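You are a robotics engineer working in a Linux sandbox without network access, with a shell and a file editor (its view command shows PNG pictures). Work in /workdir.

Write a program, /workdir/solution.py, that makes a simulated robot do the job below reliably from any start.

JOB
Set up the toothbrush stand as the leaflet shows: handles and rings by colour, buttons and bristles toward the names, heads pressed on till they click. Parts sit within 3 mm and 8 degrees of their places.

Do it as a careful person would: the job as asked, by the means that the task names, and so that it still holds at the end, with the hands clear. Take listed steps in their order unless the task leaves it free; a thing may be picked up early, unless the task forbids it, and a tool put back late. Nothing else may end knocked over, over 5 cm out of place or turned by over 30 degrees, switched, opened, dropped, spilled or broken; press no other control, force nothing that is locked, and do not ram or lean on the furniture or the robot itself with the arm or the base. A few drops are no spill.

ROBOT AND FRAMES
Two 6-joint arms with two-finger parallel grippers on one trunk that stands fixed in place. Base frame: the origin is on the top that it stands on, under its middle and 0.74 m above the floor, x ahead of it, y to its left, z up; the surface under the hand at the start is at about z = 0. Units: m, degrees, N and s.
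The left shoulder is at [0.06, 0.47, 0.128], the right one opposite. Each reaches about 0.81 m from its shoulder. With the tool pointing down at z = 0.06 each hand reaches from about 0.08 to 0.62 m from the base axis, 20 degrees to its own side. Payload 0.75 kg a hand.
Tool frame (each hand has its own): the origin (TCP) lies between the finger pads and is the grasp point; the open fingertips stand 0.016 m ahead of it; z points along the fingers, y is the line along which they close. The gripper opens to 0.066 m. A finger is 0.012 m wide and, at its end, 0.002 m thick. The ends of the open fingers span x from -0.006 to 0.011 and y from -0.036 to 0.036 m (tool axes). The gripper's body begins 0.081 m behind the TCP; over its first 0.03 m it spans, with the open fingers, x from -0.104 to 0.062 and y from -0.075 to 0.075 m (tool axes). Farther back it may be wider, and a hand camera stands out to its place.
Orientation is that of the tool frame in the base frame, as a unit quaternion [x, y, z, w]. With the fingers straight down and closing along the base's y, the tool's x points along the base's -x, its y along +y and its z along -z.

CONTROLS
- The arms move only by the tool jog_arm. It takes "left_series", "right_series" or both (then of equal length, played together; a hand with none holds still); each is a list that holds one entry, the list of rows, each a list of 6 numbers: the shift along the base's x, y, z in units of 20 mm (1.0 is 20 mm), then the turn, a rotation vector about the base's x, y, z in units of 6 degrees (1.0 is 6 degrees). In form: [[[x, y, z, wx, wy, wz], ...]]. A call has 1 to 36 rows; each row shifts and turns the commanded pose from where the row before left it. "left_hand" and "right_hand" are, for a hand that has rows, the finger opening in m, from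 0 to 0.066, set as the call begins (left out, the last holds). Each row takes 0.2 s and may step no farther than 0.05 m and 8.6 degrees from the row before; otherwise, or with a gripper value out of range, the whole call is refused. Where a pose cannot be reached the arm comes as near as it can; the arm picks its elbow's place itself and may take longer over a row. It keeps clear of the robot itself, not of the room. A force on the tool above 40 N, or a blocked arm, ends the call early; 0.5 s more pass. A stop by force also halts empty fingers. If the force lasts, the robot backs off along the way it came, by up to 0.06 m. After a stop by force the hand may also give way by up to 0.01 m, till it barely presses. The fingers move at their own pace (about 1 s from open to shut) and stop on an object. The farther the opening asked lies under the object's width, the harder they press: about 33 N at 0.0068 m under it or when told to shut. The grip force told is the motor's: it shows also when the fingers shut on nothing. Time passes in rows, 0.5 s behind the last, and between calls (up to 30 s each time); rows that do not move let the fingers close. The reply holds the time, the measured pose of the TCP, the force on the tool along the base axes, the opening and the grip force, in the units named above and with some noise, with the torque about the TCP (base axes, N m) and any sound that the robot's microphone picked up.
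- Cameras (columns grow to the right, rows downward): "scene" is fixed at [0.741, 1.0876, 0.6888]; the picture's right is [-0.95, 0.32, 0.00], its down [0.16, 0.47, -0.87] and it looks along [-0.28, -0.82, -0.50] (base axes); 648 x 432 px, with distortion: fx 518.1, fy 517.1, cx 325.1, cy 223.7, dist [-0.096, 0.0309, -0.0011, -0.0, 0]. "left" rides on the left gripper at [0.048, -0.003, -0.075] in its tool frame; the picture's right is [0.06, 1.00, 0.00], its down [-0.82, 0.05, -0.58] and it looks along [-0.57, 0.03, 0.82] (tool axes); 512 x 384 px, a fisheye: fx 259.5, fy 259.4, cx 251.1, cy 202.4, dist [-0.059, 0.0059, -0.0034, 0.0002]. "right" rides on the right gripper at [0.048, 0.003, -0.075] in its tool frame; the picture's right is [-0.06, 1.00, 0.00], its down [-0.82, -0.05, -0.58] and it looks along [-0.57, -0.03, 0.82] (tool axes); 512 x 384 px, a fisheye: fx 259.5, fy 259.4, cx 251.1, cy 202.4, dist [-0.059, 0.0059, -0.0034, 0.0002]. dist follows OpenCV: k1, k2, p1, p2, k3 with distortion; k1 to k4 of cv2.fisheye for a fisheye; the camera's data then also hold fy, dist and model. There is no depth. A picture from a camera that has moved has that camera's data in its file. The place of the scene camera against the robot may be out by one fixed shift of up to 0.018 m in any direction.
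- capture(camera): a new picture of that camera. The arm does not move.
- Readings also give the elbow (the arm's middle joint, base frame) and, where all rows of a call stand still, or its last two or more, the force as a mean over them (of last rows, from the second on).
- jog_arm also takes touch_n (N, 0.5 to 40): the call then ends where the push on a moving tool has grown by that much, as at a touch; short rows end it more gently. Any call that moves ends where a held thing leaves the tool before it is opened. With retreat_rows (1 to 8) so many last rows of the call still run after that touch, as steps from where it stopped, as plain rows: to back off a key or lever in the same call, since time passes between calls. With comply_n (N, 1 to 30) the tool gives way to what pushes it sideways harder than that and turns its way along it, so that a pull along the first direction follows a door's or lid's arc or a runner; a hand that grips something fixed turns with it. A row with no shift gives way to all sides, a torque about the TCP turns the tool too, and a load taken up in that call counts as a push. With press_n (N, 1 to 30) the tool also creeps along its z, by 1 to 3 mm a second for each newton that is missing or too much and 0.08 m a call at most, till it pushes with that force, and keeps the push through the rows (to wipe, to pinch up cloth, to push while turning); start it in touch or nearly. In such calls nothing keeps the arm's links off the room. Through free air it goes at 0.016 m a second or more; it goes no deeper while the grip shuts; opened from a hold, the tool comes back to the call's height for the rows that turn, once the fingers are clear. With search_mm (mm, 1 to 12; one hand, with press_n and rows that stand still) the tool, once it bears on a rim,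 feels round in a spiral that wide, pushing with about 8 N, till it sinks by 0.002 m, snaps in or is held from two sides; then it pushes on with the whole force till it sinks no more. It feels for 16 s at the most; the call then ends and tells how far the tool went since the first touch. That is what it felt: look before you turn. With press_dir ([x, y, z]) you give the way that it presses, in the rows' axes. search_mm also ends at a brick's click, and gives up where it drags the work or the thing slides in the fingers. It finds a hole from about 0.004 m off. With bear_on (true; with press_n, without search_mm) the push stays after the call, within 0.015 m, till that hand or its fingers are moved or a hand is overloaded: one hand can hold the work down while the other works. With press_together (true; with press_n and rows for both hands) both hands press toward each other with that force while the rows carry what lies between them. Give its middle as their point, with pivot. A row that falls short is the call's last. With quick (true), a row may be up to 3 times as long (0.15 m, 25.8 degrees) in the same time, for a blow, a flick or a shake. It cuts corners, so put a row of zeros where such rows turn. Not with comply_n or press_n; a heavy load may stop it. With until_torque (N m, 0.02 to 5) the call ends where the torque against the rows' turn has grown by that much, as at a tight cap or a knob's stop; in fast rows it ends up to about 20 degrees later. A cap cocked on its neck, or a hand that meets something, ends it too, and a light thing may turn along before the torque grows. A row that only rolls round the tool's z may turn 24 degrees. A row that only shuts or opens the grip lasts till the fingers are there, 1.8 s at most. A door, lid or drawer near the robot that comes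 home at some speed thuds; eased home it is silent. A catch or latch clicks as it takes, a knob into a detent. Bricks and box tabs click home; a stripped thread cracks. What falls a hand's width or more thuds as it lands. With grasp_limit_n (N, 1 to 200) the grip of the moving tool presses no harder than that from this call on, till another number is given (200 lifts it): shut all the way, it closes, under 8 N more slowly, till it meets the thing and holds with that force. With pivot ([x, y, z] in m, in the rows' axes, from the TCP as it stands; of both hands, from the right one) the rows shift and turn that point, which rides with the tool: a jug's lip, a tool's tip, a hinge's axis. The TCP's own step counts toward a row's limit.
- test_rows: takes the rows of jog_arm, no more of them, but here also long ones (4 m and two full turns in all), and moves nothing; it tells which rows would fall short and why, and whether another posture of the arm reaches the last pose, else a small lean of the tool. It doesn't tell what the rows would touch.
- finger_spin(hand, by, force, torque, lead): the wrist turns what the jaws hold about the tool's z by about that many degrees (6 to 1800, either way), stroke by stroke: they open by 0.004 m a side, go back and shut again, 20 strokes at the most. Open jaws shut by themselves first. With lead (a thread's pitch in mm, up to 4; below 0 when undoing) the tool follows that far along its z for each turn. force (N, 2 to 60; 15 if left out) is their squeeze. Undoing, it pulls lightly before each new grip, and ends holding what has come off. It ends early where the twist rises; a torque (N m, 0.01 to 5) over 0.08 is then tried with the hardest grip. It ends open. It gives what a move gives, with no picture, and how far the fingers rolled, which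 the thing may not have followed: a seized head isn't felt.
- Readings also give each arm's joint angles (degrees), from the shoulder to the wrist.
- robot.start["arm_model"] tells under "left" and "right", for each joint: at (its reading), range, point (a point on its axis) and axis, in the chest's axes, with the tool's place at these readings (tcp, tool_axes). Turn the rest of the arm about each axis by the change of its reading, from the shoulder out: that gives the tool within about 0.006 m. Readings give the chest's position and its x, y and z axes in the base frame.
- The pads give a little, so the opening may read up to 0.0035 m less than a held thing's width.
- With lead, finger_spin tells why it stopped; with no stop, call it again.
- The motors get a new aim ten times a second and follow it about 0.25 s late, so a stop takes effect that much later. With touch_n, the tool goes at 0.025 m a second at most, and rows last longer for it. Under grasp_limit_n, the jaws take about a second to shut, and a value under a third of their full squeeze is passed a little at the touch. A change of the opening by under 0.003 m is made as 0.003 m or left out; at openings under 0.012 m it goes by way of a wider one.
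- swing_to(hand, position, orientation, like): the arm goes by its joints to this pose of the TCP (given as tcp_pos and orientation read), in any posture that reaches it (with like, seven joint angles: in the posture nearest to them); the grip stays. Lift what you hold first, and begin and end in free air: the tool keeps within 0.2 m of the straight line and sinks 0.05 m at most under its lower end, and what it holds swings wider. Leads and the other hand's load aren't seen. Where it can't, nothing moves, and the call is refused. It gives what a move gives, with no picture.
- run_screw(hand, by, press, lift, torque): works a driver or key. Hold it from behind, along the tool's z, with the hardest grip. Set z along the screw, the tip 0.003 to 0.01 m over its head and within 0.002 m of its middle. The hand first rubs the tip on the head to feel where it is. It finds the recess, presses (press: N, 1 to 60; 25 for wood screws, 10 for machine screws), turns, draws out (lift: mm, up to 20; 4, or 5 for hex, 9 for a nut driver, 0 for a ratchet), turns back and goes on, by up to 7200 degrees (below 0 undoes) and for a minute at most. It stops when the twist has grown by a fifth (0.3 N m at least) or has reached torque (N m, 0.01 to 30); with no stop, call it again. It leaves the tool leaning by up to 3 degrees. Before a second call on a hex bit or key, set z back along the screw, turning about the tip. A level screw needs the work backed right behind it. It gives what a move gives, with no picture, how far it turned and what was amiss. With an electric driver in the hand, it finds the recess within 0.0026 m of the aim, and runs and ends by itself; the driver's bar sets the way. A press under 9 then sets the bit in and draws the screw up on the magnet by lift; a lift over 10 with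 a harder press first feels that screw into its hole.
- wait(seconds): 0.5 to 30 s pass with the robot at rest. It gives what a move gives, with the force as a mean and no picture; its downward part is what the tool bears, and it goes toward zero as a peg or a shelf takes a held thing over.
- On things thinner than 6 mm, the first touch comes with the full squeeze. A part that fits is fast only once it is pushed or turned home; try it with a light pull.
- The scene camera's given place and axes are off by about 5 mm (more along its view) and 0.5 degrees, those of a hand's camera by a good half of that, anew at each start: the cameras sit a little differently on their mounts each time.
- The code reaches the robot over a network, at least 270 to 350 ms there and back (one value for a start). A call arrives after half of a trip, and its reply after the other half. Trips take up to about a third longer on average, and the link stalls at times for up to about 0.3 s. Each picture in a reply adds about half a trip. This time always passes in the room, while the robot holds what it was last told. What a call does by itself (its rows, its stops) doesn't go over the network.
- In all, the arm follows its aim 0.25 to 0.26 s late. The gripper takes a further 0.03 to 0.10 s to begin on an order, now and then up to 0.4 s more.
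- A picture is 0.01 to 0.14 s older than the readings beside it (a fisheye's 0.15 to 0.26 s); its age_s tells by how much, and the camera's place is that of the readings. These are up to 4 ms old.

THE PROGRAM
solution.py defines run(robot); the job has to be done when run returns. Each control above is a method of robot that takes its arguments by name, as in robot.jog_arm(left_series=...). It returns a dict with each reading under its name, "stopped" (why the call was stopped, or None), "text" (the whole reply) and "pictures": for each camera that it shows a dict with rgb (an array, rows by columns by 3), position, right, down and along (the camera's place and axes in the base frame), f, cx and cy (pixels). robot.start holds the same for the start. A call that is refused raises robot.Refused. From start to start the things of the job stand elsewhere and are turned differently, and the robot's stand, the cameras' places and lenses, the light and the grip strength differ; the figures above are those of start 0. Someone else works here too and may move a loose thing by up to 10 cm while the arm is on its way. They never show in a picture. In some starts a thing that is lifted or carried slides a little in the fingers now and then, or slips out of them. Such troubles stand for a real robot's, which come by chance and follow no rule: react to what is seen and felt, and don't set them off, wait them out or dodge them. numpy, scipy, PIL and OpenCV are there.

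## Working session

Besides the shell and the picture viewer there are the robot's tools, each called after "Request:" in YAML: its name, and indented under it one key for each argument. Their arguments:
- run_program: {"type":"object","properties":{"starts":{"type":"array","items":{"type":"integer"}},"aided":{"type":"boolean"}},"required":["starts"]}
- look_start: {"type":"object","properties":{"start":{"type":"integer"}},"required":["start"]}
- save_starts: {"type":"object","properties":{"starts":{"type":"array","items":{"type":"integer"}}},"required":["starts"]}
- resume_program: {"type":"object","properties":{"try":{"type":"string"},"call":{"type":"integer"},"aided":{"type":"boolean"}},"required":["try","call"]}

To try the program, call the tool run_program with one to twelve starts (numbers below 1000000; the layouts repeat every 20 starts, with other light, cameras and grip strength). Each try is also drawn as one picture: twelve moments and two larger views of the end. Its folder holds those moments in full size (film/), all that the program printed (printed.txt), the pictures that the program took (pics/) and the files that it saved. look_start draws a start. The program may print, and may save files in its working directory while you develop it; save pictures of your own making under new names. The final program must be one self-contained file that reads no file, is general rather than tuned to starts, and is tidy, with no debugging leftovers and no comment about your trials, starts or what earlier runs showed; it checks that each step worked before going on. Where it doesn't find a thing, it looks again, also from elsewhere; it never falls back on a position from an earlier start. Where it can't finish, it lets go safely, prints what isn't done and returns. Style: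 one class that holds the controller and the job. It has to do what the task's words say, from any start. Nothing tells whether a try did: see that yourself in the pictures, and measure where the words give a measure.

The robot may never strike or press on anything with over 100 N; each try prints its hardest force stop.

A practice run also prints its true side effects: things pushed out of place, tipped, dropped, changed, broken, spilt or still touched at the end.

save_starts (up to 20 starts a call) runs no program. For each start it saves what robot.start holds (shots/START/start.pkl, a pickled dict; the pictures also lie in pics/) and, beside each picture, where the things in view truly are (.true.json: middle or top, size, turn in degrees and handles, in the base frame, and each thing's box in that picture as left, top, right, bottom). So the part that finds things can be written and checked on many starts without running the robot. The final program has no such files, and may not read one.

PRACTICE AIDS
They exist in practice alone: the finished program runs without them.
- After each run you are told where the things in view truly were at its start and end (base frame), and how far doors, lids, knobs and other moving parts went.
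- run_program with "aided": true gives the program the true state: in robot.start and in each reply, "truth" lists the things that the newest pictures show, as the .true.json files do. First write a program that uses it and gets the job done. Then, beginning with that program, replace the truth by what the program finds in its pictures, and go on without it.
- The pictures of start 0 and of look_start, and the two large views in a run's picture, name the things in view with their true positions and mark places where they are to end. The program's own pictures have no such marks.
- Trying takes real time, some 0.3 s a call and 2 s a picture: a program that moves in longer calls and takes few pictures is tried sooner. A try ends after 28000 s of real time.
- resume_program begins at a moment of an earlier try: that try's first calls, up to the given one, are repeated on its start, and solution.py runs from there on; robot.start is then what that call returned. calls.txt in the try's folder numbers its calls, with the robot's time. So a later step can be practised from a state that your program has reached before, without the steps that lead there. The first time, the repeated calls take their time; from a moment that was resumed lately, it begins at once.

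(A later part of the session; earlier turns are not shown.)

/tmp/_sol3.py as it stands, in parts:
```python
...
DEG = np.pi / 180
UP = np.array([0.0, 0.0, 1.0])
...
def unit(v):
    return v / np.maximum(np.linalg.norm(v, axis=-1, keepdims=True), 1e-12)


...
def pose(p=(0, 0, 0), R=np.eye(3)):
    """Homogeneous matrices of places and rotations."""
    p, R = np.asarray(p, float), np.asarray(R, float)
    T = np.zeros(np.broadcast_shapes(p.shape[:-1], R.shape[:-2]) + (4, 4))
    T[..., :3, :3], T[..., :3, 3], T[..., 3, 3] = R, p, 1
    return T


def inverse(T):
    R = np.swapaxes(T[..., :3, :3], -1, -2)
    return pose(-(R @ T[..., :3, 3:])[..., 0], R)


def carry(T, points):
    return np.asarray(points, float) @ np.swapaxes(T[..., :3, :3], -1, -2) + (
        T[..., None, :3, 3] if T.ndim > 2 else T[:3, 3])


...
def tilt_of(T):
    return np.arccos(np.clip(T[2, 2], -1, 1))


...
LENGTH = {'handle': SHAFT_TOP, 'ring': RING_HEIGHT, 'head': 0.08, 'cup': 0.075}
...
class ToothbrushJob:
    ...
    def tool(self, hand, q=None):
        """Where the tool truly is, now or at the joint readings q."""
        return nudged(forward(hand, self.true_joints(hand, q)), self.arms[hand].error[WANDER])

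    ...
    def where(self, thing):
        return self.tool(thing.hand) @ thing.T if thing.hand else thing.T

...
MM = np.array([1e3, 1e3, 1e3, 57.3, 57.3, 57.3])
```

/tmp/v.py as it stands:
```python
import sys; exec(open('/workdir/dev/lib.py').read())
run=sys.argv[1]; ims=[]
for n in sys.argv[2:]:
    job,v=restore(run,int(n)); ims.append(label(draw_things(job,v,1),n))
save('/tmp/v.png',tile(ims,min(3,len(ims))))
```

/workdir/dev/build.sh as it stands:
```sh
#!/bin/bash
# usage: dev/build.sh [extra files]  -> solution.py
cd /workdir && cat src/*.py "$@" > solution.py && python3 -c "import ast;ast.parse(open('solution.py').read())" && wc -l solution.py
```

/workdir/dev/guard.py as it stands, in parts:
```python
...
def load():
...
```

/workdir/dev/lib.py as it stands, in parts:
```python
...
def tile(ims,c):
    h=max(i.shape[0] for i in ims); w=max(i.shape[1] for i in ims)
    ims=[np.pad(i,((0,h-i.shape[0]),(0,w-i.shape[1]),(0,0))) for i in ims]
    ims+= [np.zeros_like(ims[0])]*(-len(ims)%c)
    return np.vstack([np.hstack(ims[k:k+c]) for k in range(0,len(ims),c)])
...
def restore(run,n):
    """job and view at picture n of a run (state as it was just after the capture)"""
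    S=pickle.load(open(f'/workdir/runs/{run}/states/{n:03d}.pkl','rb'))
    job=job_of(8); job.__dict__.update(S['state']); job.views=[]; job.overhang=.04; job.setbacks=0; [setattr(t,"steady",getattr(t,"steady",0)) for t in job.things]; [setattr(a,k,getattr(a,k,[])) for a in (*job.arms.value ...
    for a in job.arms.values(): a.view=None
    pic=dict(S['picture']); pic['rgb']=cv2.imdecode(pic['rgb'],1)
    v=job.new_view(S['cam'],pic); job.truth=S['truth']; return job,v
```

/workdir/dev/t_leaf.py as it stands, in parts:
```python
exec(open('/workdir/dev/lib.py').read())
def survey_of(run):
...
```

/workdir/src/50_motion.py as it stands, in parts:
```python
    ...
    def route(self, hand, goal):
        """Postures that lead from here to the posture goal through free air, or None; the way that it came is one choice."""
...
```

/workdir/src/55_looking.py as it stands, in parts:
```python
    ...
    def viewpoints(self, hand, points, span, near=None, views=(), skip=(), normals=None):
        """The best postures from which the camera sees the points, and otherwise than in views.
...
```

```bash
cd /workdir && dev/build.sh dev/aid.py dev/trace.py && cat > /tmp/a.py <<'E'
exec(open('/workdir/dev/lib.py').read())
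job,v=restore('024_start92',33)
job.arms['left'].view=restore('024_start92',34)[1]
part=job.arms['right'].load; h='left'
points = np.tile(carry(job.where(part), np.linspace(.05,1,5)[:,None] * LENGTH[part.kind] * UP), (2, 1))
normals = unit(np.repeat([1, -1], 5)[:, None] * job.tool(part.hand)[:3, 1] + 0.3 * UP)
for k in range(4):
    t0=time.time()
    for q in job.viewpoints(h,points,(.14,.25),skip=[part],normals=normals):
        keep=list(job.arms[h].trail); r=job.route(h,q) is not None; job.arms[h].trail[:]=keep
        print(k,(q/DEG).round(),r,round(time.time()-t0,1))
E
OMP_NUM_THREADS=1 python3 /tmp/a.py
```

```text
2620 solution.py
0 [-35.  -8. 133. -60.  59. 112.] True 0.3
0 [-36. -15. 131. -54.  52.  97.] True 3.3
0 [-38. -18. 131. -42.  54.  79.] True 3.4
1 [-32.  -9. 134. -67.  55. 106.] True 3.4
1 [-31. -10. 138. -74.  49. 112.] True 6.6
1 [-41. -21. 137. -48.  38.  78.] True 9.8
2 [-37.  -2. 120. -35.  45.  27.] True 3.0
2 [-36. -10. 130. -46.  52.  90.] True 3.1
2 [-29.  -6. 132. -69.  63. 124.] True 3.2
3 [-29.  -3. 131. -69.  68. 112.] True 3.2
3 [-30.  -7. 133. -67.  55. 104.] True 6.4
3 [-48. -21. 139. -47.  39.  83.] False 9.7
```

Request:
run_program:
  starts: [101,104,105,112]
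  aided: true

```text
start 101: the program ran to its end; ended at 2483 s after 769 calls; force stops 0; side effects: none; picture: runs/025_start101/film.png
truly, at the start (base frame, m): toothbrush stand middle [0.134, 0.042, 0.015], turned 101.0 degrees; teal brush handle middle [0.307, 0.331, 0.08], turned -97.0 degrees; teal marker ring middle [0.056, -0.173, 0.016], turned -89.0 degrees; blue brush handle middle [0.188, 0.317, 0.08], turned -74.0 degrees; blue marker ring middle [0.233, -0.079, 0.004], turned -39.0 degrees; pink brush handle middle [0.366, 0.338, 0.08], turned -89.0 degrees; pink marker ring middle [0.02, -0.147, 0.016], turned -122.0 degrees; yellow brush handle middle [0.247, 0.324, 0.08], turned -67.0 degrees; yellow marker ring middle [0.153, -0.155, 0.016], turned -172.0 degrees; green rinse cup middle [0.3, -0.257, 0.038], turned -171.0 degrees; fresh brush head middle [-0.006, -0.229, 0.052], turned -89.0 degrees; fresh brush head middle [0.054, -0.228, 0.052], turned -89.0 degrees; fresh brush head middle [0.114, -0.227, 0.052], turned -89.0 degrees; fresh brush head middle [0.174, -0.226, 0.052], turned -89.0 degrees; leaflet middle [0.441, 0.048, 0.133], turned -89.0 degrees; handle block middle [0.277, 0.328, 0.012], turned -83.0 degrees
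truly, at the end (base frame, m): toothbrush stand middle [0.134, 0.042, 0.015], turned 102.0 degrees; teal brush handle middle [0.159, -0.081, 0.084], turned 103.0 degrees; teal marker ring middle [0.16, -0.08, 0.132], turned 52.0 degrees; blue brush handle middle [0.148, -0.026, 0.084], turned 100.0 degrees; blue marker ring middle [0.148, -0.026, 0.132], turned -131.0 degrees; pink brush handle middle [0.137, 0.028, 0.084], turned 100.0 degrees; pink marker ring middle [0.137, 0.028, 0.132], turned -133.0 degrees; yellow brush handle middle [0.126, 0.081, 0.084], turned 103.0 degrees; yellow marker ring middle [0.126, 0.081, 0.132], turned 82.0 degrees; green rinse cup middle [0.106, 0.148, 0.057], turned 115.0 degrees; fresh brush head middle [0.161, -0.08, 0.178], turned 101.0 degrees; fresh brush head middle [0.128, 0.081, 0.179], turned 101.0 degrees; fresh brush head middle [0.15, -0.026, 0.178], turned 103.0 degrees; fresh brush head middle [0.139, 0.028, 0.178], turned 103.0 degrees
769 209 2093s ['something is not where it was']

start 104: the program ran to its end; ended at 2118 s after 701 calls; force stops 0; side effects: none; picture: runs/025_start104/film.png
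truly, at the start (base frame, m): toothbrush stand middle [0.113, -0.04, 0.015], turned 85.0 degrees; teal brush handle middle [0.106, -0.281, 0.08], turned 70.0 degrees; teal marker ring middle [0.156, 0.179, 0.004], turned 143.0 degrees; blue brush handle middle [0.225, -0.294, 0.08], turned 93.0 degrees; blue marker ring middle [-0.042, 0.288, 0.008], turned 81.0 degrees; pink brush handle middle [0.046, -0.275, 0.08], turned 78.0 degrees; pink marker ring middle [0.208, 0.232, 0.016], turned 0.0 degrees; yellow brush handle middle [0.165, -0.288, 0.08], turned 100.0 degrees; yellow marker ring middle [0.045, 0.186, 0.004], turned 73.0 degrees; green rinse cup middle [0.231, 0.166, 0.038], turned 105.0 degrees; fresh brush head middle [0.188, 0.313, 0.052], turned 86.0 degrees; fresh brush head middle [0.128, 0.317, 0.052], turned 86.0 degrees; fresh brush head middle [0.069, 0.321, 0.052], turned 86.0 degrees; fresh brush head middle [0.009, 0.325, 0.052], turned 86.0 degrees; peg board middle [0.094, 0.291, 0.014], turned 86.0 degrees; handle block middle [0.136, -0.284, 0.012], turned 84.0 degrees
truly, at the end (base frame, m): toothbrush stand middle [0.113, -0.04, 0.015], turned 85.0 degrees; teal brush handle middle [0.103, -0.165, 0.084], turned 86.0 degrees; teal marker ring middle [0.103, -0.165, 0.132], turned -12.0 degrees; blue brush handle middle [0.107, -0.109, 0.084], turned 87.0 degrees; blue marker ring middle [0.107, -0.11, 0.132], turned 64.0 degrees; pink brush handle middle [0.112, -0.056, 0.084], turned 87.0 degrees; pink marker ring middle [0.112, -0.055, 0.132], turned 27.0 degrees; yellow brush handle middle [0.117, -0.001, 0.084], turned 82.0 degrees; yellow marker ring middle [0.116, -0.001, 0.132], turned -129.0 degrees; fresh brush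 head middle [0.105, -0.165, 0.178], turned 85.0 degrees; fresh brush head middle [0.11, -0.11, 0.178], turned 87.0 degrees; fresh brush head middle [0.115, -0.056, 0.178], turned 85.0 degrees; fresh brush head middle [0.119, -0.001, 0.178], turned 85.0 degrees
701 204 1758s []

start 105: the program ran to its end; ended at 2510 s after 870 calls; force stops 0; side effects: none; picture: runs/025_start105/film.png
truly, at the start (base frame, m): toothbrush stand middle [0.462, 0.004, 0.015], turned 149.0 degrees; teal brush handle middle [0.379, -0.323, 0.08], turned 77.0 degrees; teal marker ring middle [0.486, 0.211, 0.016], turned 65.0 degrees; blue brush handle middle [0.499, -0.321, 0.08], turned 100.0 degrees; blue marker ring middle [0.307, 0.158, 0.009], turned -131.0 degrees; pink brush handle middle [0.319, -0.324, 0.08], turned 85.0 degrees; pink marker ring middle [0.614, 0.239, 0.004], turned 119.0 degrees; yellow brush handle middle [0.439, -0.322, 0.08], turned 107.0 degrees; yellow marker ring middle [0.386, 0.171, 0.016], turned 134.0 degrees; green rinse cup middle [0.413, 0.329, 0.038], turned -70.0 degrees; fresh brush head middle [0.53, 0.245, 0.052], turned 90.0 degrees; fresh brush head middle [0.47, 0.245, 0.052], turned 90.0 degrees; fresh brush head middle [0.41, 0.244, 0.052], turned 90.0 degrees; fresh brush head middle [0.35, 0.244, 0.052], turned 90.0 degrees; leaflet middle [0.169, -0.036, 0.133], turned 91.0 degrees; handle block middle [0.409, -0.323, 0.012], turned 91.0 degrees
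truly, at the end (base frame, m): toothbrush stand middle [0.462, 0.003, 0.015], turned 149.0 degrees; teal brush handle middle [0.569, -0.061, 0.084], turned 147.0 degrees; teal marker ring middle [0.569, -0.061, 0.132], turned 170.0 degrees; blue brush handle middle [0.522, -0.032, 0.084], turned 149.0 degrees; blue marker ring middle [0.521, -0.033, 0.132], turned 16.0 degrees; pink brush handle middle [0.475, -0.005, 0.084], turned 151.0 degrees; pink marker ring middle [0.476, -0.005, 0.132], turned 171.0 degrees; yellow brush handle middle [0.428, 0.023, 0.084], turned 146.0 degrees; yellow marker ring middle [0.428, 0.023, 0.132], turned -120.0 degrees; green rinse cup middle [0.366, 0.062, 0.048], turned -11.0 degrees; fresh brush head middle [0.477, -0.003, 0.178], turned 147.0 degrees; fresh brush head middle [0.429, 0.025, 0.178], turned 150.0 degrees; fresh brush head middle [0.523, -0.031, 0.178], turned 149.0 degrees; fresh brush head middle [0.57, -0.059, 0.178], turned 149.0 degrees
870 256 1979s ['something is not where it was', 'something is not where it was']

start 112: the program ran to its end; ended at 2579 s after 821 calls; force stops 0; side effects: none; picture: runs/025_start112/film.png
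truly, at the start (base frame, m): toothbrush stand middle [0.17, 0.06, 0.015], turned -90.0 degrees; teal brush handle middle [0.274, 0.322, 0.08], turned -101.0 degrees; teal marker ring middle [0.133, -0.133, 0.004], turned 99.0 degrees; blue brush handle middle [0.154, 0.317, 0.08], turned -78.0 degrees; blue marker ring middle [0.206, -0.184, 0.016], turned 82.0 degrees; pink brush handle middle [0.334, 0.325, 0.08], turned -93.0 degrees; pink marker ring middle [0.002, -0.239, 0.004], turned -175.0 degrees; yellow brush handle middle [0.214, 0.32, 0.08], turned -71.0 degrees; yellow marker ring middle [0.167, -0.194, 0.016], turned 111.0 degrees; green rinse cup middle [0.266, -0.046, 0.038], turned 39.0 degrees; fresh brush head middle [0.066, -0.283, 0.052], turned -83.0 degrees; fresh brush head middle [0.126, -0.275, 0.052], turned -83.0 degrees; fresh brush head middle [0.185, -0.267, 0.052], turned -83.0 degrees; fresh brush head middle [0.245, -0.26, 0.052], turned -83.0 degrees; leaflet middle [0.435, -0.023, 0.133], turned -87.0 degrees; peg board middle [0.154, -0.243, 0.014], turned -83.0 degrees
truly, at the end (base frame, m): toothbrush stand middle [0.17, 0.06, 0.015], turned -90.0 degrees; teal brush handle middle [0.171, 0.184, 0.084], turned -92.0 degrees; teal marker ring middle [0.17, 0.184, 0.132], turned -28.0 degrees; blue brush handle middle [0.17, 0.13, 0.084], turned -93.0 degrees; blue marker ring middle [0.17, 0.13, 0.132], turned 172.0 degrees; pink brush handle middle [0.17, 0.074, 0.084], turned -92.0 degrees; pink marker ring middle [0.169, 0.074, 0.132], turned -77.0 degrees; yellow brush handle middle [0.169, 0.02, 0.084], turned -94.0 degrees; yellow marker ring middle [0.169, 0.02, 0.132], turned -111.0 degrees; green rinse cup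 middle [0.17, -0.052, 0.048], turned 151.0 degrees; fresh brush head middle [0.168, 0.074, 0.178], turned -91.0 degrees; fresh brush head middle [0.168, 0.13, 0.178], turned -90.0 degrees; fresh brush head middle [0.168, 0.184, 0.178], turned -91.0 degrees; fresh brush head middle [0.167, 0.02, 0.178], turned -90.0 degrees
821 242 1982s []
```

```bash
cd /workdir && for s in 101 104; do echo == $s; n=$(grep -n "bring cup" runs/025_start$s/trace.txt | head -1 | cut -d: -f1); tail -n +$n runs/025_start$s/trace.txt | sed 's/ [a-z]*[0-9]*:[+-][0-9]*~[0-9.]*//g; s/ [tbpy]\(hand\|ring\):[FT]\b//g; s/ head[0-9]:[FT]\b//g' | cut -c1-170; done
```

```text
== 101
627 [1578s] bring cup
627 [1578s] study cup
   in_place cup False [452.9 -10.3   0.6   0. ] 0 e[-1,0,0]
   plan cup left final pitch 60 w 0.051 worth 0.69
627 [1579s] pick cup 
   #172 l cup:T(0.38,1.00,0.62,45,-1)e[-1,0,0]
   #173 l cup:F(0.62,1.00,0.82,153,10)e[-1,1,0]
   #174 l cup:F(0.78,0.94,0.67,130,6)e[-1,1,0]
   shut 0.0509 19.7
   #175 l cup*:F()e[-2,2,1]q0.49/0.73
   plan cup* left final pitch 59 w None worth 1.10
641 [1607s] fit_in cup*  
   #176 l stan:F(0.38,1.00,0.99,152,4)e[-4,2,1]y1 boar:F cup*:F(0.74,0.99,0.76,115,9)e[-4,2,3]t10/10q0.53/0.53
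   #177 l stan:H(0.00,0.00)e[-4,2,1]y1 cup*:F(0.74,0.99,0.75,115,0)e[-5,1,1]t10/10q0.53/0.55
   #178 l stan:F(0.44,1.00,0.97,121,4)e[-4,2,1]y1 boar:T cup*:F(0.72,1.00,0.78,118,2)e[-5,1,1]t22/22q0.51/0.59
   #179 l stan:H(0.00,0.00)e[-4,2,1]y1 cup*:F(0.69,1.00,0.78,119,1)e[-5,2,2]q0.61/0.63
   #180 r stan:H(0.00,0.00)e[-4,2,1]y1 leaf:T bloc:T cup*:F(0.35,1.00,0.80,44,1)e[-5,3,1]q0.77/0.77
654 [1650s] feel_in cup* 
   #181 l stan:H(0.00,0.00)e[-4,2,1]y1 cup*:F(0.67,1.00,0.66,99,8)e[-4,2,2]q0.51/0.61
      660 touch F0 aside [-0.  -0.5] above 16.6 lean 1.0 yaw 0.0 miss [-0.  -0.5  1.6] [-1.9, 1.6, 5.6] 0.0509
      661 touch F0 aside [-3.5 -2.4] above 14.8 lean 1.7 yaw 0.0 miss [-3.4 -1.9  5.2] [-2.9, 0.0, 9.0] 0.0509
      662 touch F0 aside [-5.1 -3. ] above 13.5 lean 1.5 yaw 0.0 miss [-5.1 -2.5  5.8] [-3.9, 0.2, 8.6] 0.0509
      663 touch F0 aside [-5.7 -3.5] above 12.2 lean 0.4 yaw 0.0 miss [-5.6 -3.   5.7] [-2.2, -2.0, 5.9] 0.0509
      664 touch F0 aside [-8.6 -4.6] above 10.5 lean 1.6 yaw 0.0 miss [-8.5 -4.1  5.3] [-7.2, -0.1, 9.4] 0.0509
      665 touch F0 aside [-8.  -4.4] above 10.6 lean 1.1 yaw 0.0 miss [-8.  -3.9  7.1] [-4.9, -2.4, 7.6] 0.0509
      666 touch F0 aside [-7.8 -3.8] above 22.7 lean 0.7 yaw 0.0 miss [ 0.2  0.6 -2.3] [0.0, -1.4, -4.9] 0.0509
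   #182 l stan:H(0.00,0.00)e[-4,2,1]y1 cup*:F()e[-4,2,1]t10/12q0.22/0.61
   #183 r stan:F(0.21,1.00,0.99,72,7)e[-4,2,1]y1 bloc:F cup*:F(0.41,0.99,0.77,41,1)e[-4,3,1]t11/12q0.75/0.82
      673 touch F0 aside [-1.6  0.7] above 15.9 lean 1.1 yaw 0.0 miss [-1.2  0.5  0.9] [-1.1, 0.0, 5.2] 0.0509
      674 touch F0 aside [2.1 0.9] above 12.3 lean 1.7 yaw 0.0 miss [3.7 0.3 3.4] [2.0, 4.4, 10.8] 0.0506
      675 touch F0 aside [4.7 0.7] above 8.8 lean 0.7 yaw 0.0 miss [6.3 0.1 3.5] [5.2, 2.2, 5.1] 0.0504
      676 touch F0 aside [3.7 0.6] above 6.0 lean 1.7 yaw 0.0 miss [ 5.3 -0.1  4.2] [3.4, 4.8, 9.3] 0.0499
      677 touch F0 aside [3.1 0.4] above 4.2 lean 0.9 yaw 0.0 miss [ 4.6 -0.3  5.2] [3.0, 3.7, 8.5] 0.0492
      678 touch F0 aside [ 2.8 -0. ] above 4.1 lean 1.3 yaw 0.0 miss [ 4.4 -0.7  6.1] [3.7, 3.8, 14.4] 0.0492
   #184 l stan:H(0.00,0.00)e[-4,2,1]y1 cup*:G(0.34,0.99,0.32,34,-1)e[-7,0,-4]t1/15q0.06/0.43
   #185 r stan:F(0.33,1.00,0.83,57,1)e[-4,2,1]y1 cup*:G(0.35,1.00,0.26,23,-1)e[-7,0,-5]t1/15q0.25/0.49
   #186 r stan:H(0.00,0.00)e[-4,2,1]y-0 cup*:T(0.00,0.00,0.31,8,-1)e[-7,0,-5]t1/15q0.28/0.49
   #187 r stan:F(0.27,1.00,0.95,82,3)e[-4,2,1]y-0 boar:F bloc:T cup*:G(0.00,0.00,0.43,20,-1)e[-6,0,-5]t1/15q0.39/0.47
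   #188 r stan:F(0.36,1.00,1.00,76,2)e[-4,2,1]y-0 bloc:T cup*:F()e[-6,1,4]t16/15q0.48/0.77
      692 touch F0 aside [-6.4 -2.4] above 22.6 lean 16.1 yaw 0.0 miss [-0.4  1.7 -2.4] [2.2, -3.1, -4.5] 0.0492
   #189 l stan:H(0.00,0.00)e[-3,2,1]y-0 cup*:F(0.67,0.99,0.70,90,23)e[-5,2,2]t16/15q0.40/0.51
      698 touch F0 aside [-2.4 -1.3] above 19.0 lean 0.9 yaw 0.0 miss [-2.9 -1.6  4. ] [-2.5, 0.4, 6.8] 0.0492
      699 touch F0 aside [-3.3 -0.8] above 24.6 lean 1.1 yaw 0.0 miss [-0.8  0.6 -0.4] [0.3, -2.1, -5.4] 0.0492
   #190 l stan:H(0.00,0.00)e[-3,2,1]y-0 cup*:G(0.69,0.99,0.41,59,-1)e[-5,1,2]t1/8q0.27/0.52
   #191 r stan:F(0.30,1.00,1.00,70,1)e[-3,2,1]y-0 boar:T cup*:F(0.00,0.00,0.88,72,9)e[-4,2,2]t8/8q0.84/0.00
   #192 r stan:F(0.28,1.00,0.93,85,2)e[-3,2,1]y-0 bloc:F cup*:F(0.49,0.99,0.81,71,4)e[-3,3,1]t8/8q0.79/0.80
      712 touch F0 aside [ 0.7 -0.4] above 16.0 lean 0.8 yaw 0.0 miss [-0.1 -0.1  1. ] [-0.9, 3.0, 4.7] 0.0492
      713 touch F0 aside [-3.1 -2.1] above 12.7 lean 0.8 yaw 0.0 miss [-3.7 -1.7  3.8] [-2.4, 1.3, 9.7] 0.0487
      714 touch F0 aside [-4.  -2.5] above 11.6 lean 1.0 yaw 0.0 miss [-4.7 -2.   5.8] [-3.5, -0.9, 5.2] 0.0487
   #193 l stan:H(0.00,0.00)e[-3,2,1]y-0 cup*:T(0.57,0.91,0.51,62,-1)e[-4,2,0]t1/9q0.32/0.52
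715 [1931s] press_home cup*  
      716 touch F0 aside [-6.8 -4. ] above 9.5 lean 1.4 yaw 0.0 miss [-7.2 -3.7  4.7] [-1.9, -4.4, 6.7] 0.0485
      717 touch F0 aside [-6.8 -3.8] above 9.1 lean 0.9 yaw 0.0 miss [-7.2 -3.6  6.6] [-2.2, -3.6, 4.4] 0.0485
      718 touch F4 aside [-7.8 -4. ] above 8.4 lean 1.3 yaw 0.0 miss [-8.2 -3.8  6.4] [-5.0, -0.5, 16.0] 0.0485
      719 touch F8 aside [-7.8 -4.1] above 8.3 lean 1.4 yaw 0.0 miss [-8.2 -3.9  6.9] [-3.1, -2.6, 15.3] 0.0485
      720 touch F12 aside [-7.4 -3.8] above 8.2 lean 0.8 yaw 0.0 miss [-7.7 -3.6  6.9] [-2.9, -2.0, 14.0] 0.0485
720 [1958s] let_go cup*   stan
      721 touch F0 aside [-7.5 -4. ] above 8.5 lean 0.9 yaw 0.0 miss [ 0.1 -0.2  0.3] [2.5, -3.7, -1.5] 0.0485
   #194 l cup:T
724 [1966s] study cup
   #195 l stan:F(0.30,1.00,0.99,83,2)e[-4,1,1]y-0 boar:T cup:T(0.56,1.00,0.32,58,-1)e[1,5,-9]t0/14
   #196 l stan:F(0.24,0.87,0.85,69,4)e[-4,1,1]y-0 bloc:F cup:T(0.62,0.70,0.28,43,-1)e[1,5,-9]t0/14
   #197 l stan:F(0.35,0.84,0.88,89,3)e[-4,1,1]y-0 boar:T cup:T(0.62,1.00,0.26,43,-1)e[1,5,-9]t0/14
   #198 l bloc:F cup:T(0.45,1.00,0.30,45,-1)e[1,5,-9]t0/14
   #199 r bloc:F cup:T(0.43,0.99,0.45,53,-1)e[1,5,-9]t0/14
   #200 r stan:F(0.36,1.00,1.00,77,0)e[-4,2,1]y-0 bloc:T cup:T(0.49,0.99,0.71,74,-1)e[1,5,-9]t0/14
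   #201 r leaf:T bloc:F cup:T(0.75,1.00,0.58,79,-1)e[1,5,-9]t0/14
   #202 l leaf:T cup:T(0.31,1.00,0.58,52,-1)e[1,5,-9]t0/14
   #203 l leaf:T cup:T(0.52,1.00,0.70,69,-1)e[1,5,-9]t0/14
   #204 l stan:F(0.26,0.97,0.95,59,5)e[-4,2,1]y-0 leaf:T cup:T(0.52,1.00,0.54,71,-1)e[1,5,-9]t0/14
   #205 l boar:T cup:T(0.58,1.00,0.62,94,-1)e[1,5,-9]t0/14
   in_place cup True [0. 0. 0. 0.] 0 e[1,5,-9]t0/14
756 [2063s] put_aside cup
756 [2063s] study thand
   #206 r stan:F(0.36,1.00,1.00,96,2)e[-4,2,1]y-0 boar:F(0.36,1.00,0.89,55,5)e[-3,2,1]y0
   in_place thand True [0.6 0.  0.1 1.5] 3 e[-3,2,1]y0
760 [2073s] study bhand
   #207 r stan:F(0.25,1.00,1.00,79,1)e[-4,2,1]y-0 boar:T cup:T(0.45,0.98,0.76,61,7)e[-4,1,1]y1
   in_place bhand True [ 0.6 -0.1  0.1 -0.4] 3 e[-4,1,1]y1
762 [2076s] study phand
   #208 l boar:F cup:T(0.40,1.00,0.86,65,2)e[-4,1,1]y1
   in_place phand True [ 1.1 -0.2  0.4 -1. ] 3 e[-4,1,1]y1
766 [2087s] study yhand
   #209 l boar:F cup:T(0.38,1.00,0.84,62,5)e[-4,2,1]y0
   in_place yhand True [ 0.3 -0.3  0.3  1.7] 3 e[-4,2,1]y0
END 769 209 2093s
== 104
615 [1517s] bring cup
615 [1517s] study cup
   in_place cup False [144.6  -9.1   0.4   0. ] 0 e[2,1,0]
   plan cup left final pitch 15 w 0.051 worth 1.50
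615 [1520s] pick cup 
   #180 l stan:F(0.35,1.00,0.99,95,13)e[4,0,0]y1 leaf:T boar:F cup:F(1.00,0.97,0.91,158,13)e[2,1,0]
   #181 l boar:F cup:F(1.00,0.98,0.87,174,18)e[2,1,0]
   #182 l boar:F cup:F(0.91,0.98,0.88,191,17)e[2,1,0]
   shut 0.0508 24.1
   #183 l boar:F cup*:F(0.74,1.00,0.84,135,12)e[3,1,4]q0.73/0.00
   plan cup* left final pitch 15 w None worth 1.08
628 [1542s] fit_in cup*  
   #184 l stan:F(0.28,1.00,1.00,104,1)e[4,0,0]y1 boar:T cup*:F(0.69,1.00,0.80,129,2)e[3,-1,4]t19/19q0.67/0.78
   #185 l stan:F(0.25,0.94,0.91,96,3)e[4,0,0]y1 cup*:F()e[3,1,1]t2/2q0.63/0.87
   #186 l stan:H(0.00,0.00)e[4,0,0]y1 cup*:F()e[2,0,1]t2/2q0.29/0.84
   #187 r stan:F(0.34,1.00,0.98,123,1)e[4,0,0]y1 boar:F cup*:F(0.73,0.99,0.66,73,5)e[2,1,2]t2/2q0.65/0.69
639 [1580s] feel_in cup* 
   #188 l stan:H(0.00,0.00)e[4,0,0]y1 cup*:F(0.72,0.99,0.88,132,2)e[3,1,2]q0.88/0.00
      643 touch F0 aside [0.4 0. ] above 15.3 lean 1.1 yaw 0.0 miss [0.4 0.  0.3] [-0.9, 3.8, 0.3] 0.0498
      644 touch F0 aside [0.2 0.7] above 8.0 lean 1.8 yaw 0.0 miss [-0.2  0.7 -0.3] [-2.5, 7.0, -0.9] 0.0498
      645 touch F0 aside [-0.2  0.4] above 2.8 lean 2.1 yaw 0.0 miss [-0.6  0.4  1.7] [-0.4, 3.0, 2.8] 0.0498
      646 touch F0 aside [-0.3 -0.1] above 1.3 lean 0.3 yaw 0.0 miss [-0.8 -0.1  3.3] [2.4, -6.1, 0.4] 0.0498
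      647 touch F0 aside [-0.3 -0.1] above 1.3 lean 0.4 yaw 0.0 miss [-0.8 -0.2  3.3] [-2.0, 6.8, 4.4] 0.0498
647 [1598s] press_home cup*  
647 [1598s] let_go cup*   stan
      648 touch F0 aside [-0.3 -0.1] above 1.3 lean 0.4 yaw 0.0 miss [-0. -0.  0.] [1.2, 0.4, 0.1] 0.0498
   #189 l cup:F
651 [1605s] study cup
   #190 l leaf:T cup:F(0.58,1.00,0.93,145,0)e[3,0,0]
   in_place cup True [0.3 0.3 0.3 0. ] 0 e[3,0,0]
653 [1607s] put_aside cup
653 [1607s] study thand
   #191 r stan:F(0.32,1.00,0.94,95,6)e[4,-1,0]y1 boar:T(0.34,1.00,0.93,70,6)e[4,0,0]y-0
   in_place thand True [ 0.2 -0.3  0.3  0.2] 3 e[4,0,0]y-0
656 [1615s] study phand
   #192 r boar:F cup:F(0.43,1.00,0.72,67,1)e[4,0,0]y-1
   in_place phand True [0.2 0.  0.3 0.6] 3 e[4,0,0]y-1
658 [1619s] study yhand
   #193 r boar:F cup:F(0.41,1.00,0.91,81,3)e[4,0,0]y1
   in_place yhand True [ 0.5 -0.5  0.1 -2.7] 3 e[4,0,0]y1
660 [1622s] bring bhand
660 [1622s] study bhand
   in_place bhand False [ 7.9  0.3  3.4 -0. ] 3 e[1,0,1]y1t3/0
   plan bhand right final pitch 60 w 0.028 worth 0.63
660 [1623s] pick bhand 
   #194 r(0.35,1.00,0.91,62,5)e[2,0,0]y0t3/0
   #195 r bloc:T(0.41,1.00,0.85,83,16)e[2,0,0]y0t3/0
   shut 0.0266 23.9
      673 touch F0 aside [-6.4 -1.2] above 41.8 lean 2.9 yaw -0.6 miss [ 0.2 -0.3 -2.9] [-0.4, -0.3, -5.2] 0.0266
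   #196 r bloc:T bhand*:F(0.57,0.99,0.78,84,2)e[2,0,0]y-0t2/1q0.49/0.67
   plan bhand* right final pitch 61 w None worth 1.03
674 [1647s] fit_in bhand*  
   #197 r stan:F(0.43,1.00,1.00,142,3)e[4,0,0]y1 boar:T bloc:T cup:F bhand*:G(0.57,0.99,0.47,75,-1)e[2,1,-1]y1t16/18q0.26/0.44
   #198 r stan:H(0.00,0.00)e[4,0,0]y1 bloc:T bhand*:F(0.54,0.99,0.74,81,8)e[3,0,0]y-0t0/2q0.45/0.55
   #199 l stan:H(0.00,0.00)e[4,0,0]y1 bhand*:T(0.36,0.99,0.56,40,-1)e[3,-1,0]y-0t0/2q0.54/0.58
   #200 l stan:F(0.26,0.98,0.93,70,8)e[4,0,0]y1 bloc:T cup:F bhand*:F(0.50,1.00,0.79,49,2)e[4,-1,0]y-0t1/2q0.76/0.76
   #201 l stan:H(0.00,0.00)e[4,0,0]y1 bhand*:F(0.28,0.99,0.70,19,8)e[4,-1,0]y-0t1/2q0.66/0.65
688 [1725s] feel_in bhand* 
   #202 r stan:H(0.00,0.00)e[4,0,0]y1 bloc:T bhand*:F(0.39,0.98,0.81,81,2)e[5,-1,0]y-0q0.67/0.66 bhand*:-0~1.3
      691 touch F0 aside [-0.1 -0. ] above 15.5 lean 1.4 yaw 0.9 miss [-0.1 -0.   0.5] [-2.2, -3.6, 1.1] 0.0264
      692 touch F0 aside [-0.5  0.2] above 10.2 lean 1.3 yaw 1.8 miss [-0.4  0.1  1.7] [-0.7, -0.7, 0.8] 0.0264
      693 touch F0 aside [ 0.2 -0.1] above 4.5 lean 0.9 yaw 0.8 miss [ 0.3 -0.1  1.3] [2.2, 1.0, 0.7] 0.0264
      694 touch F0 aside [-0.6 -0.2] above 0.0 lean 1.5 yaw 0.7 miss [-0.5 -0.2  2. ] [-2.2, -5.6, 3.2] 0.0264
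694 [1744s] press_home bhand*  
694 [1744s] let_go bhand*   stan
      695 touch F0 aside [-0.6  0. ] above 0.2 lean 1.6 yaw 0.6 miss [0.1 0.3 0.1] [-3.0, -5.0, -1.7] 0.0264
   #203 r
698 [1751s] study bhand
   #204 r bloc:T cup:F(0.47,1.00,0.95,90,6)e[4,-1,0]y-0
   in_place bhand True [ 0.4 -0.1  0.2  1.3] 3 e[4,-1,0]y-0
700 [1754s] put_aside bhand
END 701 204 1758s
```

View /workdir/runs/025_start101/film.png

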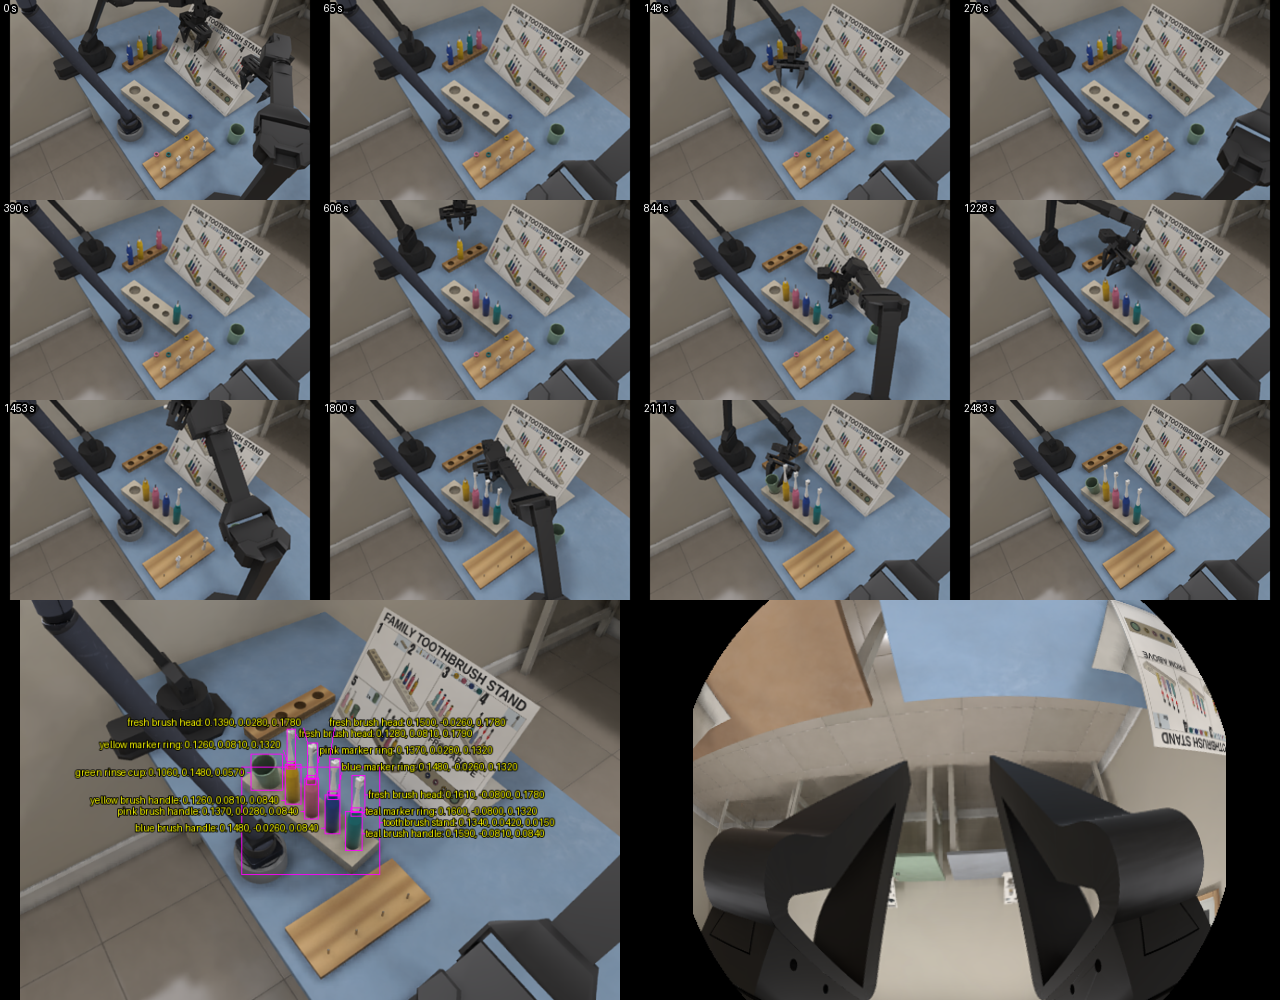

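```bash
cd /workdir && cat > /tmp/a.py <<'E'
exec(open('/workdir/dev/lib.py').read())
last=None
for n in range(30,196):
    S=pickle.load(open(f'/workdir/runs/025_start104/states/{n:03d}.pkl','rb'))['state']
    h=S['handles'][1]; st=S['stand']
    if h.hand or h.base is None: continue
    T=inverse(st.T@pose(h.seat))@h.T
    o=np.r_[T[:3,3]*1e3,tilt_of(T)/DEG]
    if last is None or np.abs(o-last).max()>.5: print(n-1,o.round(1),np.sqrt(np.diag(S['covariance'])[h.slot])*MM)
    last=o
E
OMP_NUM_THREADS=1 python3 /tmp/a.py; for s in 101 104 105 112; do echo == $s; grep "SETBACK\|TEXT" runs/025_start$s/trace.txt | grep -v "click\|snap" | cut -c1-150 | head -12; done
```

```text
29 [-174.2 -132.    -4.     0.1] [0.3702 0.4141 0.2231 0.0634 0.0619 4.6482]
49 [0. 0. 0. 0.] [1.0874 0.8933 1.209  0.5011 0.5015 1.5767]
50 [-0.3 -0.3 -1.   0.3] [0.4675 0.3914 0.5149 0.1371 0.1898 1.5046]
51 [-0.1 -0.4 -0.3  0.1] [0.4234 0.3382 0.2736 0.0811 0.1296 1.2079]
153 [ 0.8 10.3  0.2  6.8] [1.4639 1.1581 2.1106 0.5543 0.5142 3.3195]
154 [ 1.1 10.2  3.5  5.6] [0.8976 0.6961 1.744  0.4639 0.3756 3.2096]
155 [ 1.1 10.8  0.8  5.1] [0.8304 0.6616 1.4227 0.3315 0.3278 1.9346]
163 [-0.2 10.6  1.7  5. ] [0.7849 0.4066 0.6202 0.2388 0.3269 1.906 ]
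173 [0.3 8.7 1.2 4. ] [0.555  0.3243 0.5276 0.1959 0.2442 1.79  ]
192 [-0.5  7.9  0.3  3.4] [0.563  0.3292 0.2565 0.1047 0.2153 1.0159]
== 101
SETBACK 356 something is not where it was
== 104
== 105
SETBACK 308 something is not where it was
SETBACK 722 something is not where it was
== 112
```

```bash
cd /workdir && grep -n "#15[0-5] " -B3 runs/025_start104/trace.txt | sed 's/ [a-z]*[0-9]*:[+-][0-9]*~[0-9.]*//g' | cut -c1-220; for s in 101 105; do grep -B3 -A12 "SETBACK" runs/025_start$s/trace.txt | sed 's/ [a-z]*[0-9]*:[+-][0-9]*~[0-9.]*//g; s/ [tbpy]\(hand\|ring\):[FT] / /g; s/ head[0-9]:[FT] / /g' | cut -c1-180; done;  OMP_NUM_THREADS=1 python3 /tmp/v.py 025_start104 153 154 155
```

```text
387-500 [1208s] fit_in head2*  
388-   #148 r stan:F(0.43,1.00,1.00,125,4)e[3,-1,0]y1 bloc:F bhand:F(0.41,0.65,0.71,52,8)e[3,-1,0]y-2 bring:F head0:F head1:F head2*:F(0.91,0.65)e[4,0,0]y1t13/13q0.78/0.00 head2*:+0~2.0
389-   #149 r stan:T(0.00,0.00)e[3,-1,0]y1 bloc:F thand:F bhand:F(0.45,0.68,0.88,81,4)e[3,-1,0]y-2 tring:F bring:F head2*:F(0.84,0.54)e[3,-1,0]y-1t7/7q0.81/0.00 head2*:-2~2.0
390:   #150 r stan:F(0.46,1.00,1.00,128,2)e[3,-1,0]y1 boar:F bloc:F bhand:F(0.27,0.77,0.75,42,6)e[3,-1,0]y-2 head0:F head1:F head2*:F(0.69,0.99,0.76,63,0)e[4,-1,1]y-0q0.75/0.00
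391:   #151 l bloc:F bhand:H(0.00,0.00)e[3,-1,0]y-2 head0:F head1:F head2*:F(0.29,1.00,0.88,53,0)e[4,-1,0]y0q0.86/0.00
392-510 [1247s] feel_in head2* 
393:   #152 r stan:F(0.45,1.00,1.00,128,1)e[3,-1,0]y1 boar:F bloc:F bhand:T(0.40,0.97,0.75,48,52)e[3,-1,0]y-2 head0:F head1:F head2*:H()e[3,-1,0]y-0
--
396-      517 touch F0 aside [-0.6  0.3] above 8.8 lean 0.5 yaw -0.0 miss [-0.3  0.3  5.7] [1.8, 5.8, 7.6] 0.01
397-      518 touch F0 aside [-0.8  0.4] above 6.1 lean 0.2 yaw -0.7 miss [-0.4  0.3  4.3] [-0.7, -6.9, 4.3] 0.01
398-      519 touch F0 aside [-0.7  0.5] above 5.7 lean 0.4 yaw 0.4 miss [-0.4  0.5  6.6] [-1.1, -2.5, 8.5] 0.01
399:   #153 r stan:F(0.45,1.00,1.00,128,2)e[3,-1,0]y1 boar:T bloc:F thand:F bhand:F(0.32,0.98,0.89,58,34)e[3,0,0]y-2t7/0 phand:F tring:F pring:F head0:F head1:F head2*:H()e[3,-1,0]y0
--
407-      526 touch F28 aside [-0.  1.] above 0.3 lean 1.1 yaw -0.1 miss [0.4 0.9 2.2] [0.3, -1.1, 18.8] 0.01
408-526 [1298s] let_go head2*   bhand
409-      527 touch F0 aside [0.3 1.8] above 0.4 lean 0.9 yaw -0.1 miss [0.3 0.6 0.1] [2.2, 4.2, 2.9] 0.01
410:   #154 r stan:F(0.52,1.00,0.99,145,0)e[3,-1,0]y1 boar:F bloc:F head0:F head1:F head2:F
411-530 [1306s] study head2
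412:   #155 r stan:F(0.41,1.00,1.00,119,2)e[3,-1,0]y1 boar:F bloc:F head0:F head1:F head2:F(0.70,0.30)e[7,-1,2]y2t4/1
351 [854s] pick yring 
   #100 r stan:F(0.32,1.00,1.00,99,6)e[-3,2,1]y1 boar:F cup:F yring:F(1.00,1.00,0.80,57,16)e[-4,2,0] head3:F
   #101 r stan:T(0.00,0.00)e[-3,2,1]y1 yring:G(1.00,0.00)e[58,54,0] head3:F
SETBACK 356 something is not where it was
356 [862s] recover
356 [862s] bring yring
356 [862s] confirm boar
   #102 r boar:F(0.53,1.00,1.00,112,3)e[-2,1,-8] head1:F head2:F
   find yring True 2 score 0.93 [ 0.089 -0.205  0.012] e[-2,2,0]
358 [865s] study yring
   #103 r boar:F yring:F(0.94,1.00,0.85,81,5)e[-2,2,0] head1:F head2:F
   #104 r boar:F yring:F(1.00,1.00,0.83,71,8)e[-3,2,0] head2:F head3:T
   find yring True 2 score 0.96 [ 0.089 -0.205  0.012] e[-2,2,0]
   in_place yring False [ 290.2 -117.7    0.7    0. ] 0 e[-3,3,0]
   plan yring left final pitch 40 w 0.018 worth 1.14
362 [876s] pick yring 
302 [689s] study tring
   #92 r bloc:T tring:F(1.00,1.00,0.68,67,7)e[-1,-1,0]
   #93 r tring:G(1.00,0.00)e[-21,87,0]
SETBACK 308 something is not where it was
308 [703s] recover
308 [703s] bring tring
   find tring True 1 score 0.85 [ 0.382 -0.2    0.   ] e[1,-2,0]
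308 [703s] study tring
   #94 r bloc:F tring:F(1.00,0.88,0.77,76,5)e[-1,-2,0]
   #95 r bloc:T tring:F(0.83,1.00,0.66,57,16)e[-1,-1,0]
   find tring True 2 score 0.89 [ 0.379 -0.198  0.   ] e[-2,0,0]
   in_place tring False [ 232.3 -129.2    0.4    0. ] 0 e[-1,-1,0]
   plan tring right final pitch 40 w 0.018 worth 1.45
312 [711s] pick tring 
   #96 r leaf:T tring:F(0.88,1.00,0.85,64,3)e[-1,-1,0]
   #97 r tring:F(1.00,1.00,0.81,79,5)e[-2,-1,0]
--
   #216 l boar:G(0.55,0.39,0.51,42,-1)e[2,-3,-8] head3*:H()e[3,1,-1]y0
718 [1575s] let_go head3*  
   #217 l stan:F(0.35,0.80,1.00,81,4)e[0,-3,1]y-0 boar:G(0.55,0.46,0.61,51,-1)e[2,-3,-8] head3:F
SETBACK 722 something is not where it was
722 [1581s] recover
722 [1581s] bring head3
   find boar False 1 score 0.46 [ 0.442  0.212 -0.   ] 
   find boar True 2 score 0.49 [0.389 0.214 0.   ] e[-51,-1,-8]
724 [1586s] study head3
   #219 l cup:F head3:F(0.84,0.87)e[2,0,0]y-0
   in_place head3 False [ 427.3 -137.2    0.3 -173. ] 3 e[2,0,0]y-0
   plan head3 left final pitch 60 w 0.011 worth 1.25
726 [1590s] pick head3 
   #220 l cup:F head3:H(0.00,0.00)e[2,0,0]y-0
   #221 l cup:F head3:F(0.57,0.88,0.82,65,3)e[2,0,0]y-0
   #222 l cup:F head3:F(0.88,0.74,0.84,139,1)e[2,0,0]y-0
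```

View /tmp/v.png

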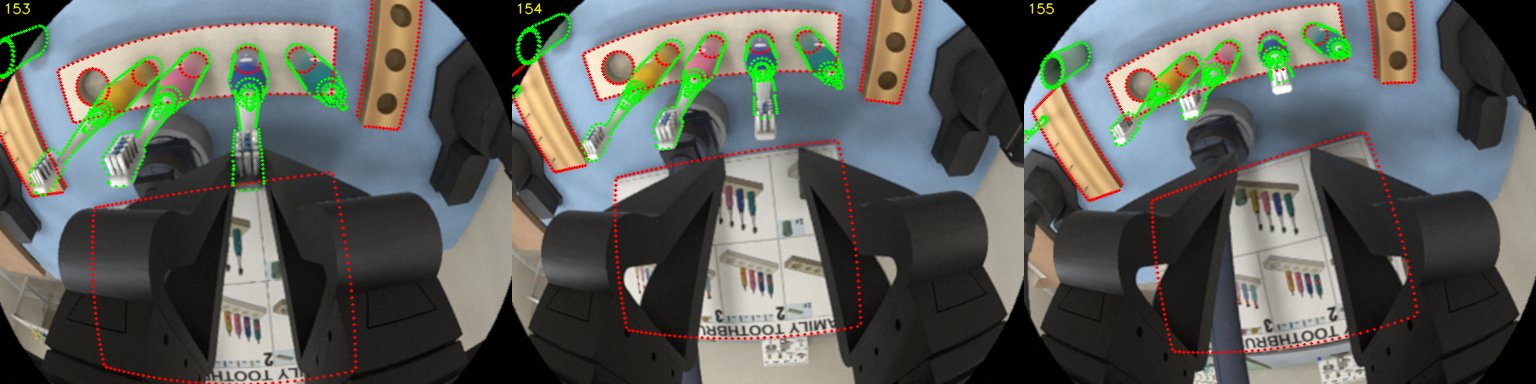

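```bash
cd /workdir && OMP_NUM_THREADS=1 python3 /tmp/v.py 025_start105 215 216 217 && cp /tmp/v.png /tmp/w.png && OMP_NUM_THREADS=1 python3 /tmp/v.py 025_start101 181 196 201 && python3 -c "
import cv2,numpy as np
cv2.imwrite('/tmp/v.png',np.vstack([cv2.imread('/tmp/w.png'),cv2.imread('/tmp/v.png')]))"; grep "#21[3-7] " runs/025_start105/trace.txt | grep -o "#21[0-9]\|boar:[^ ]*"
```

```text
#213
#214
boar:G(0.60,0.41,0.59,51,-1)e[2,-3,-8]
#215
#216
boar:G(0.55,0.39,0.51,42,-1)e[2,-3,-8]
#217
boar:G(0.55,0.46,0.61,51,-1)e[2,-3,-8]
```

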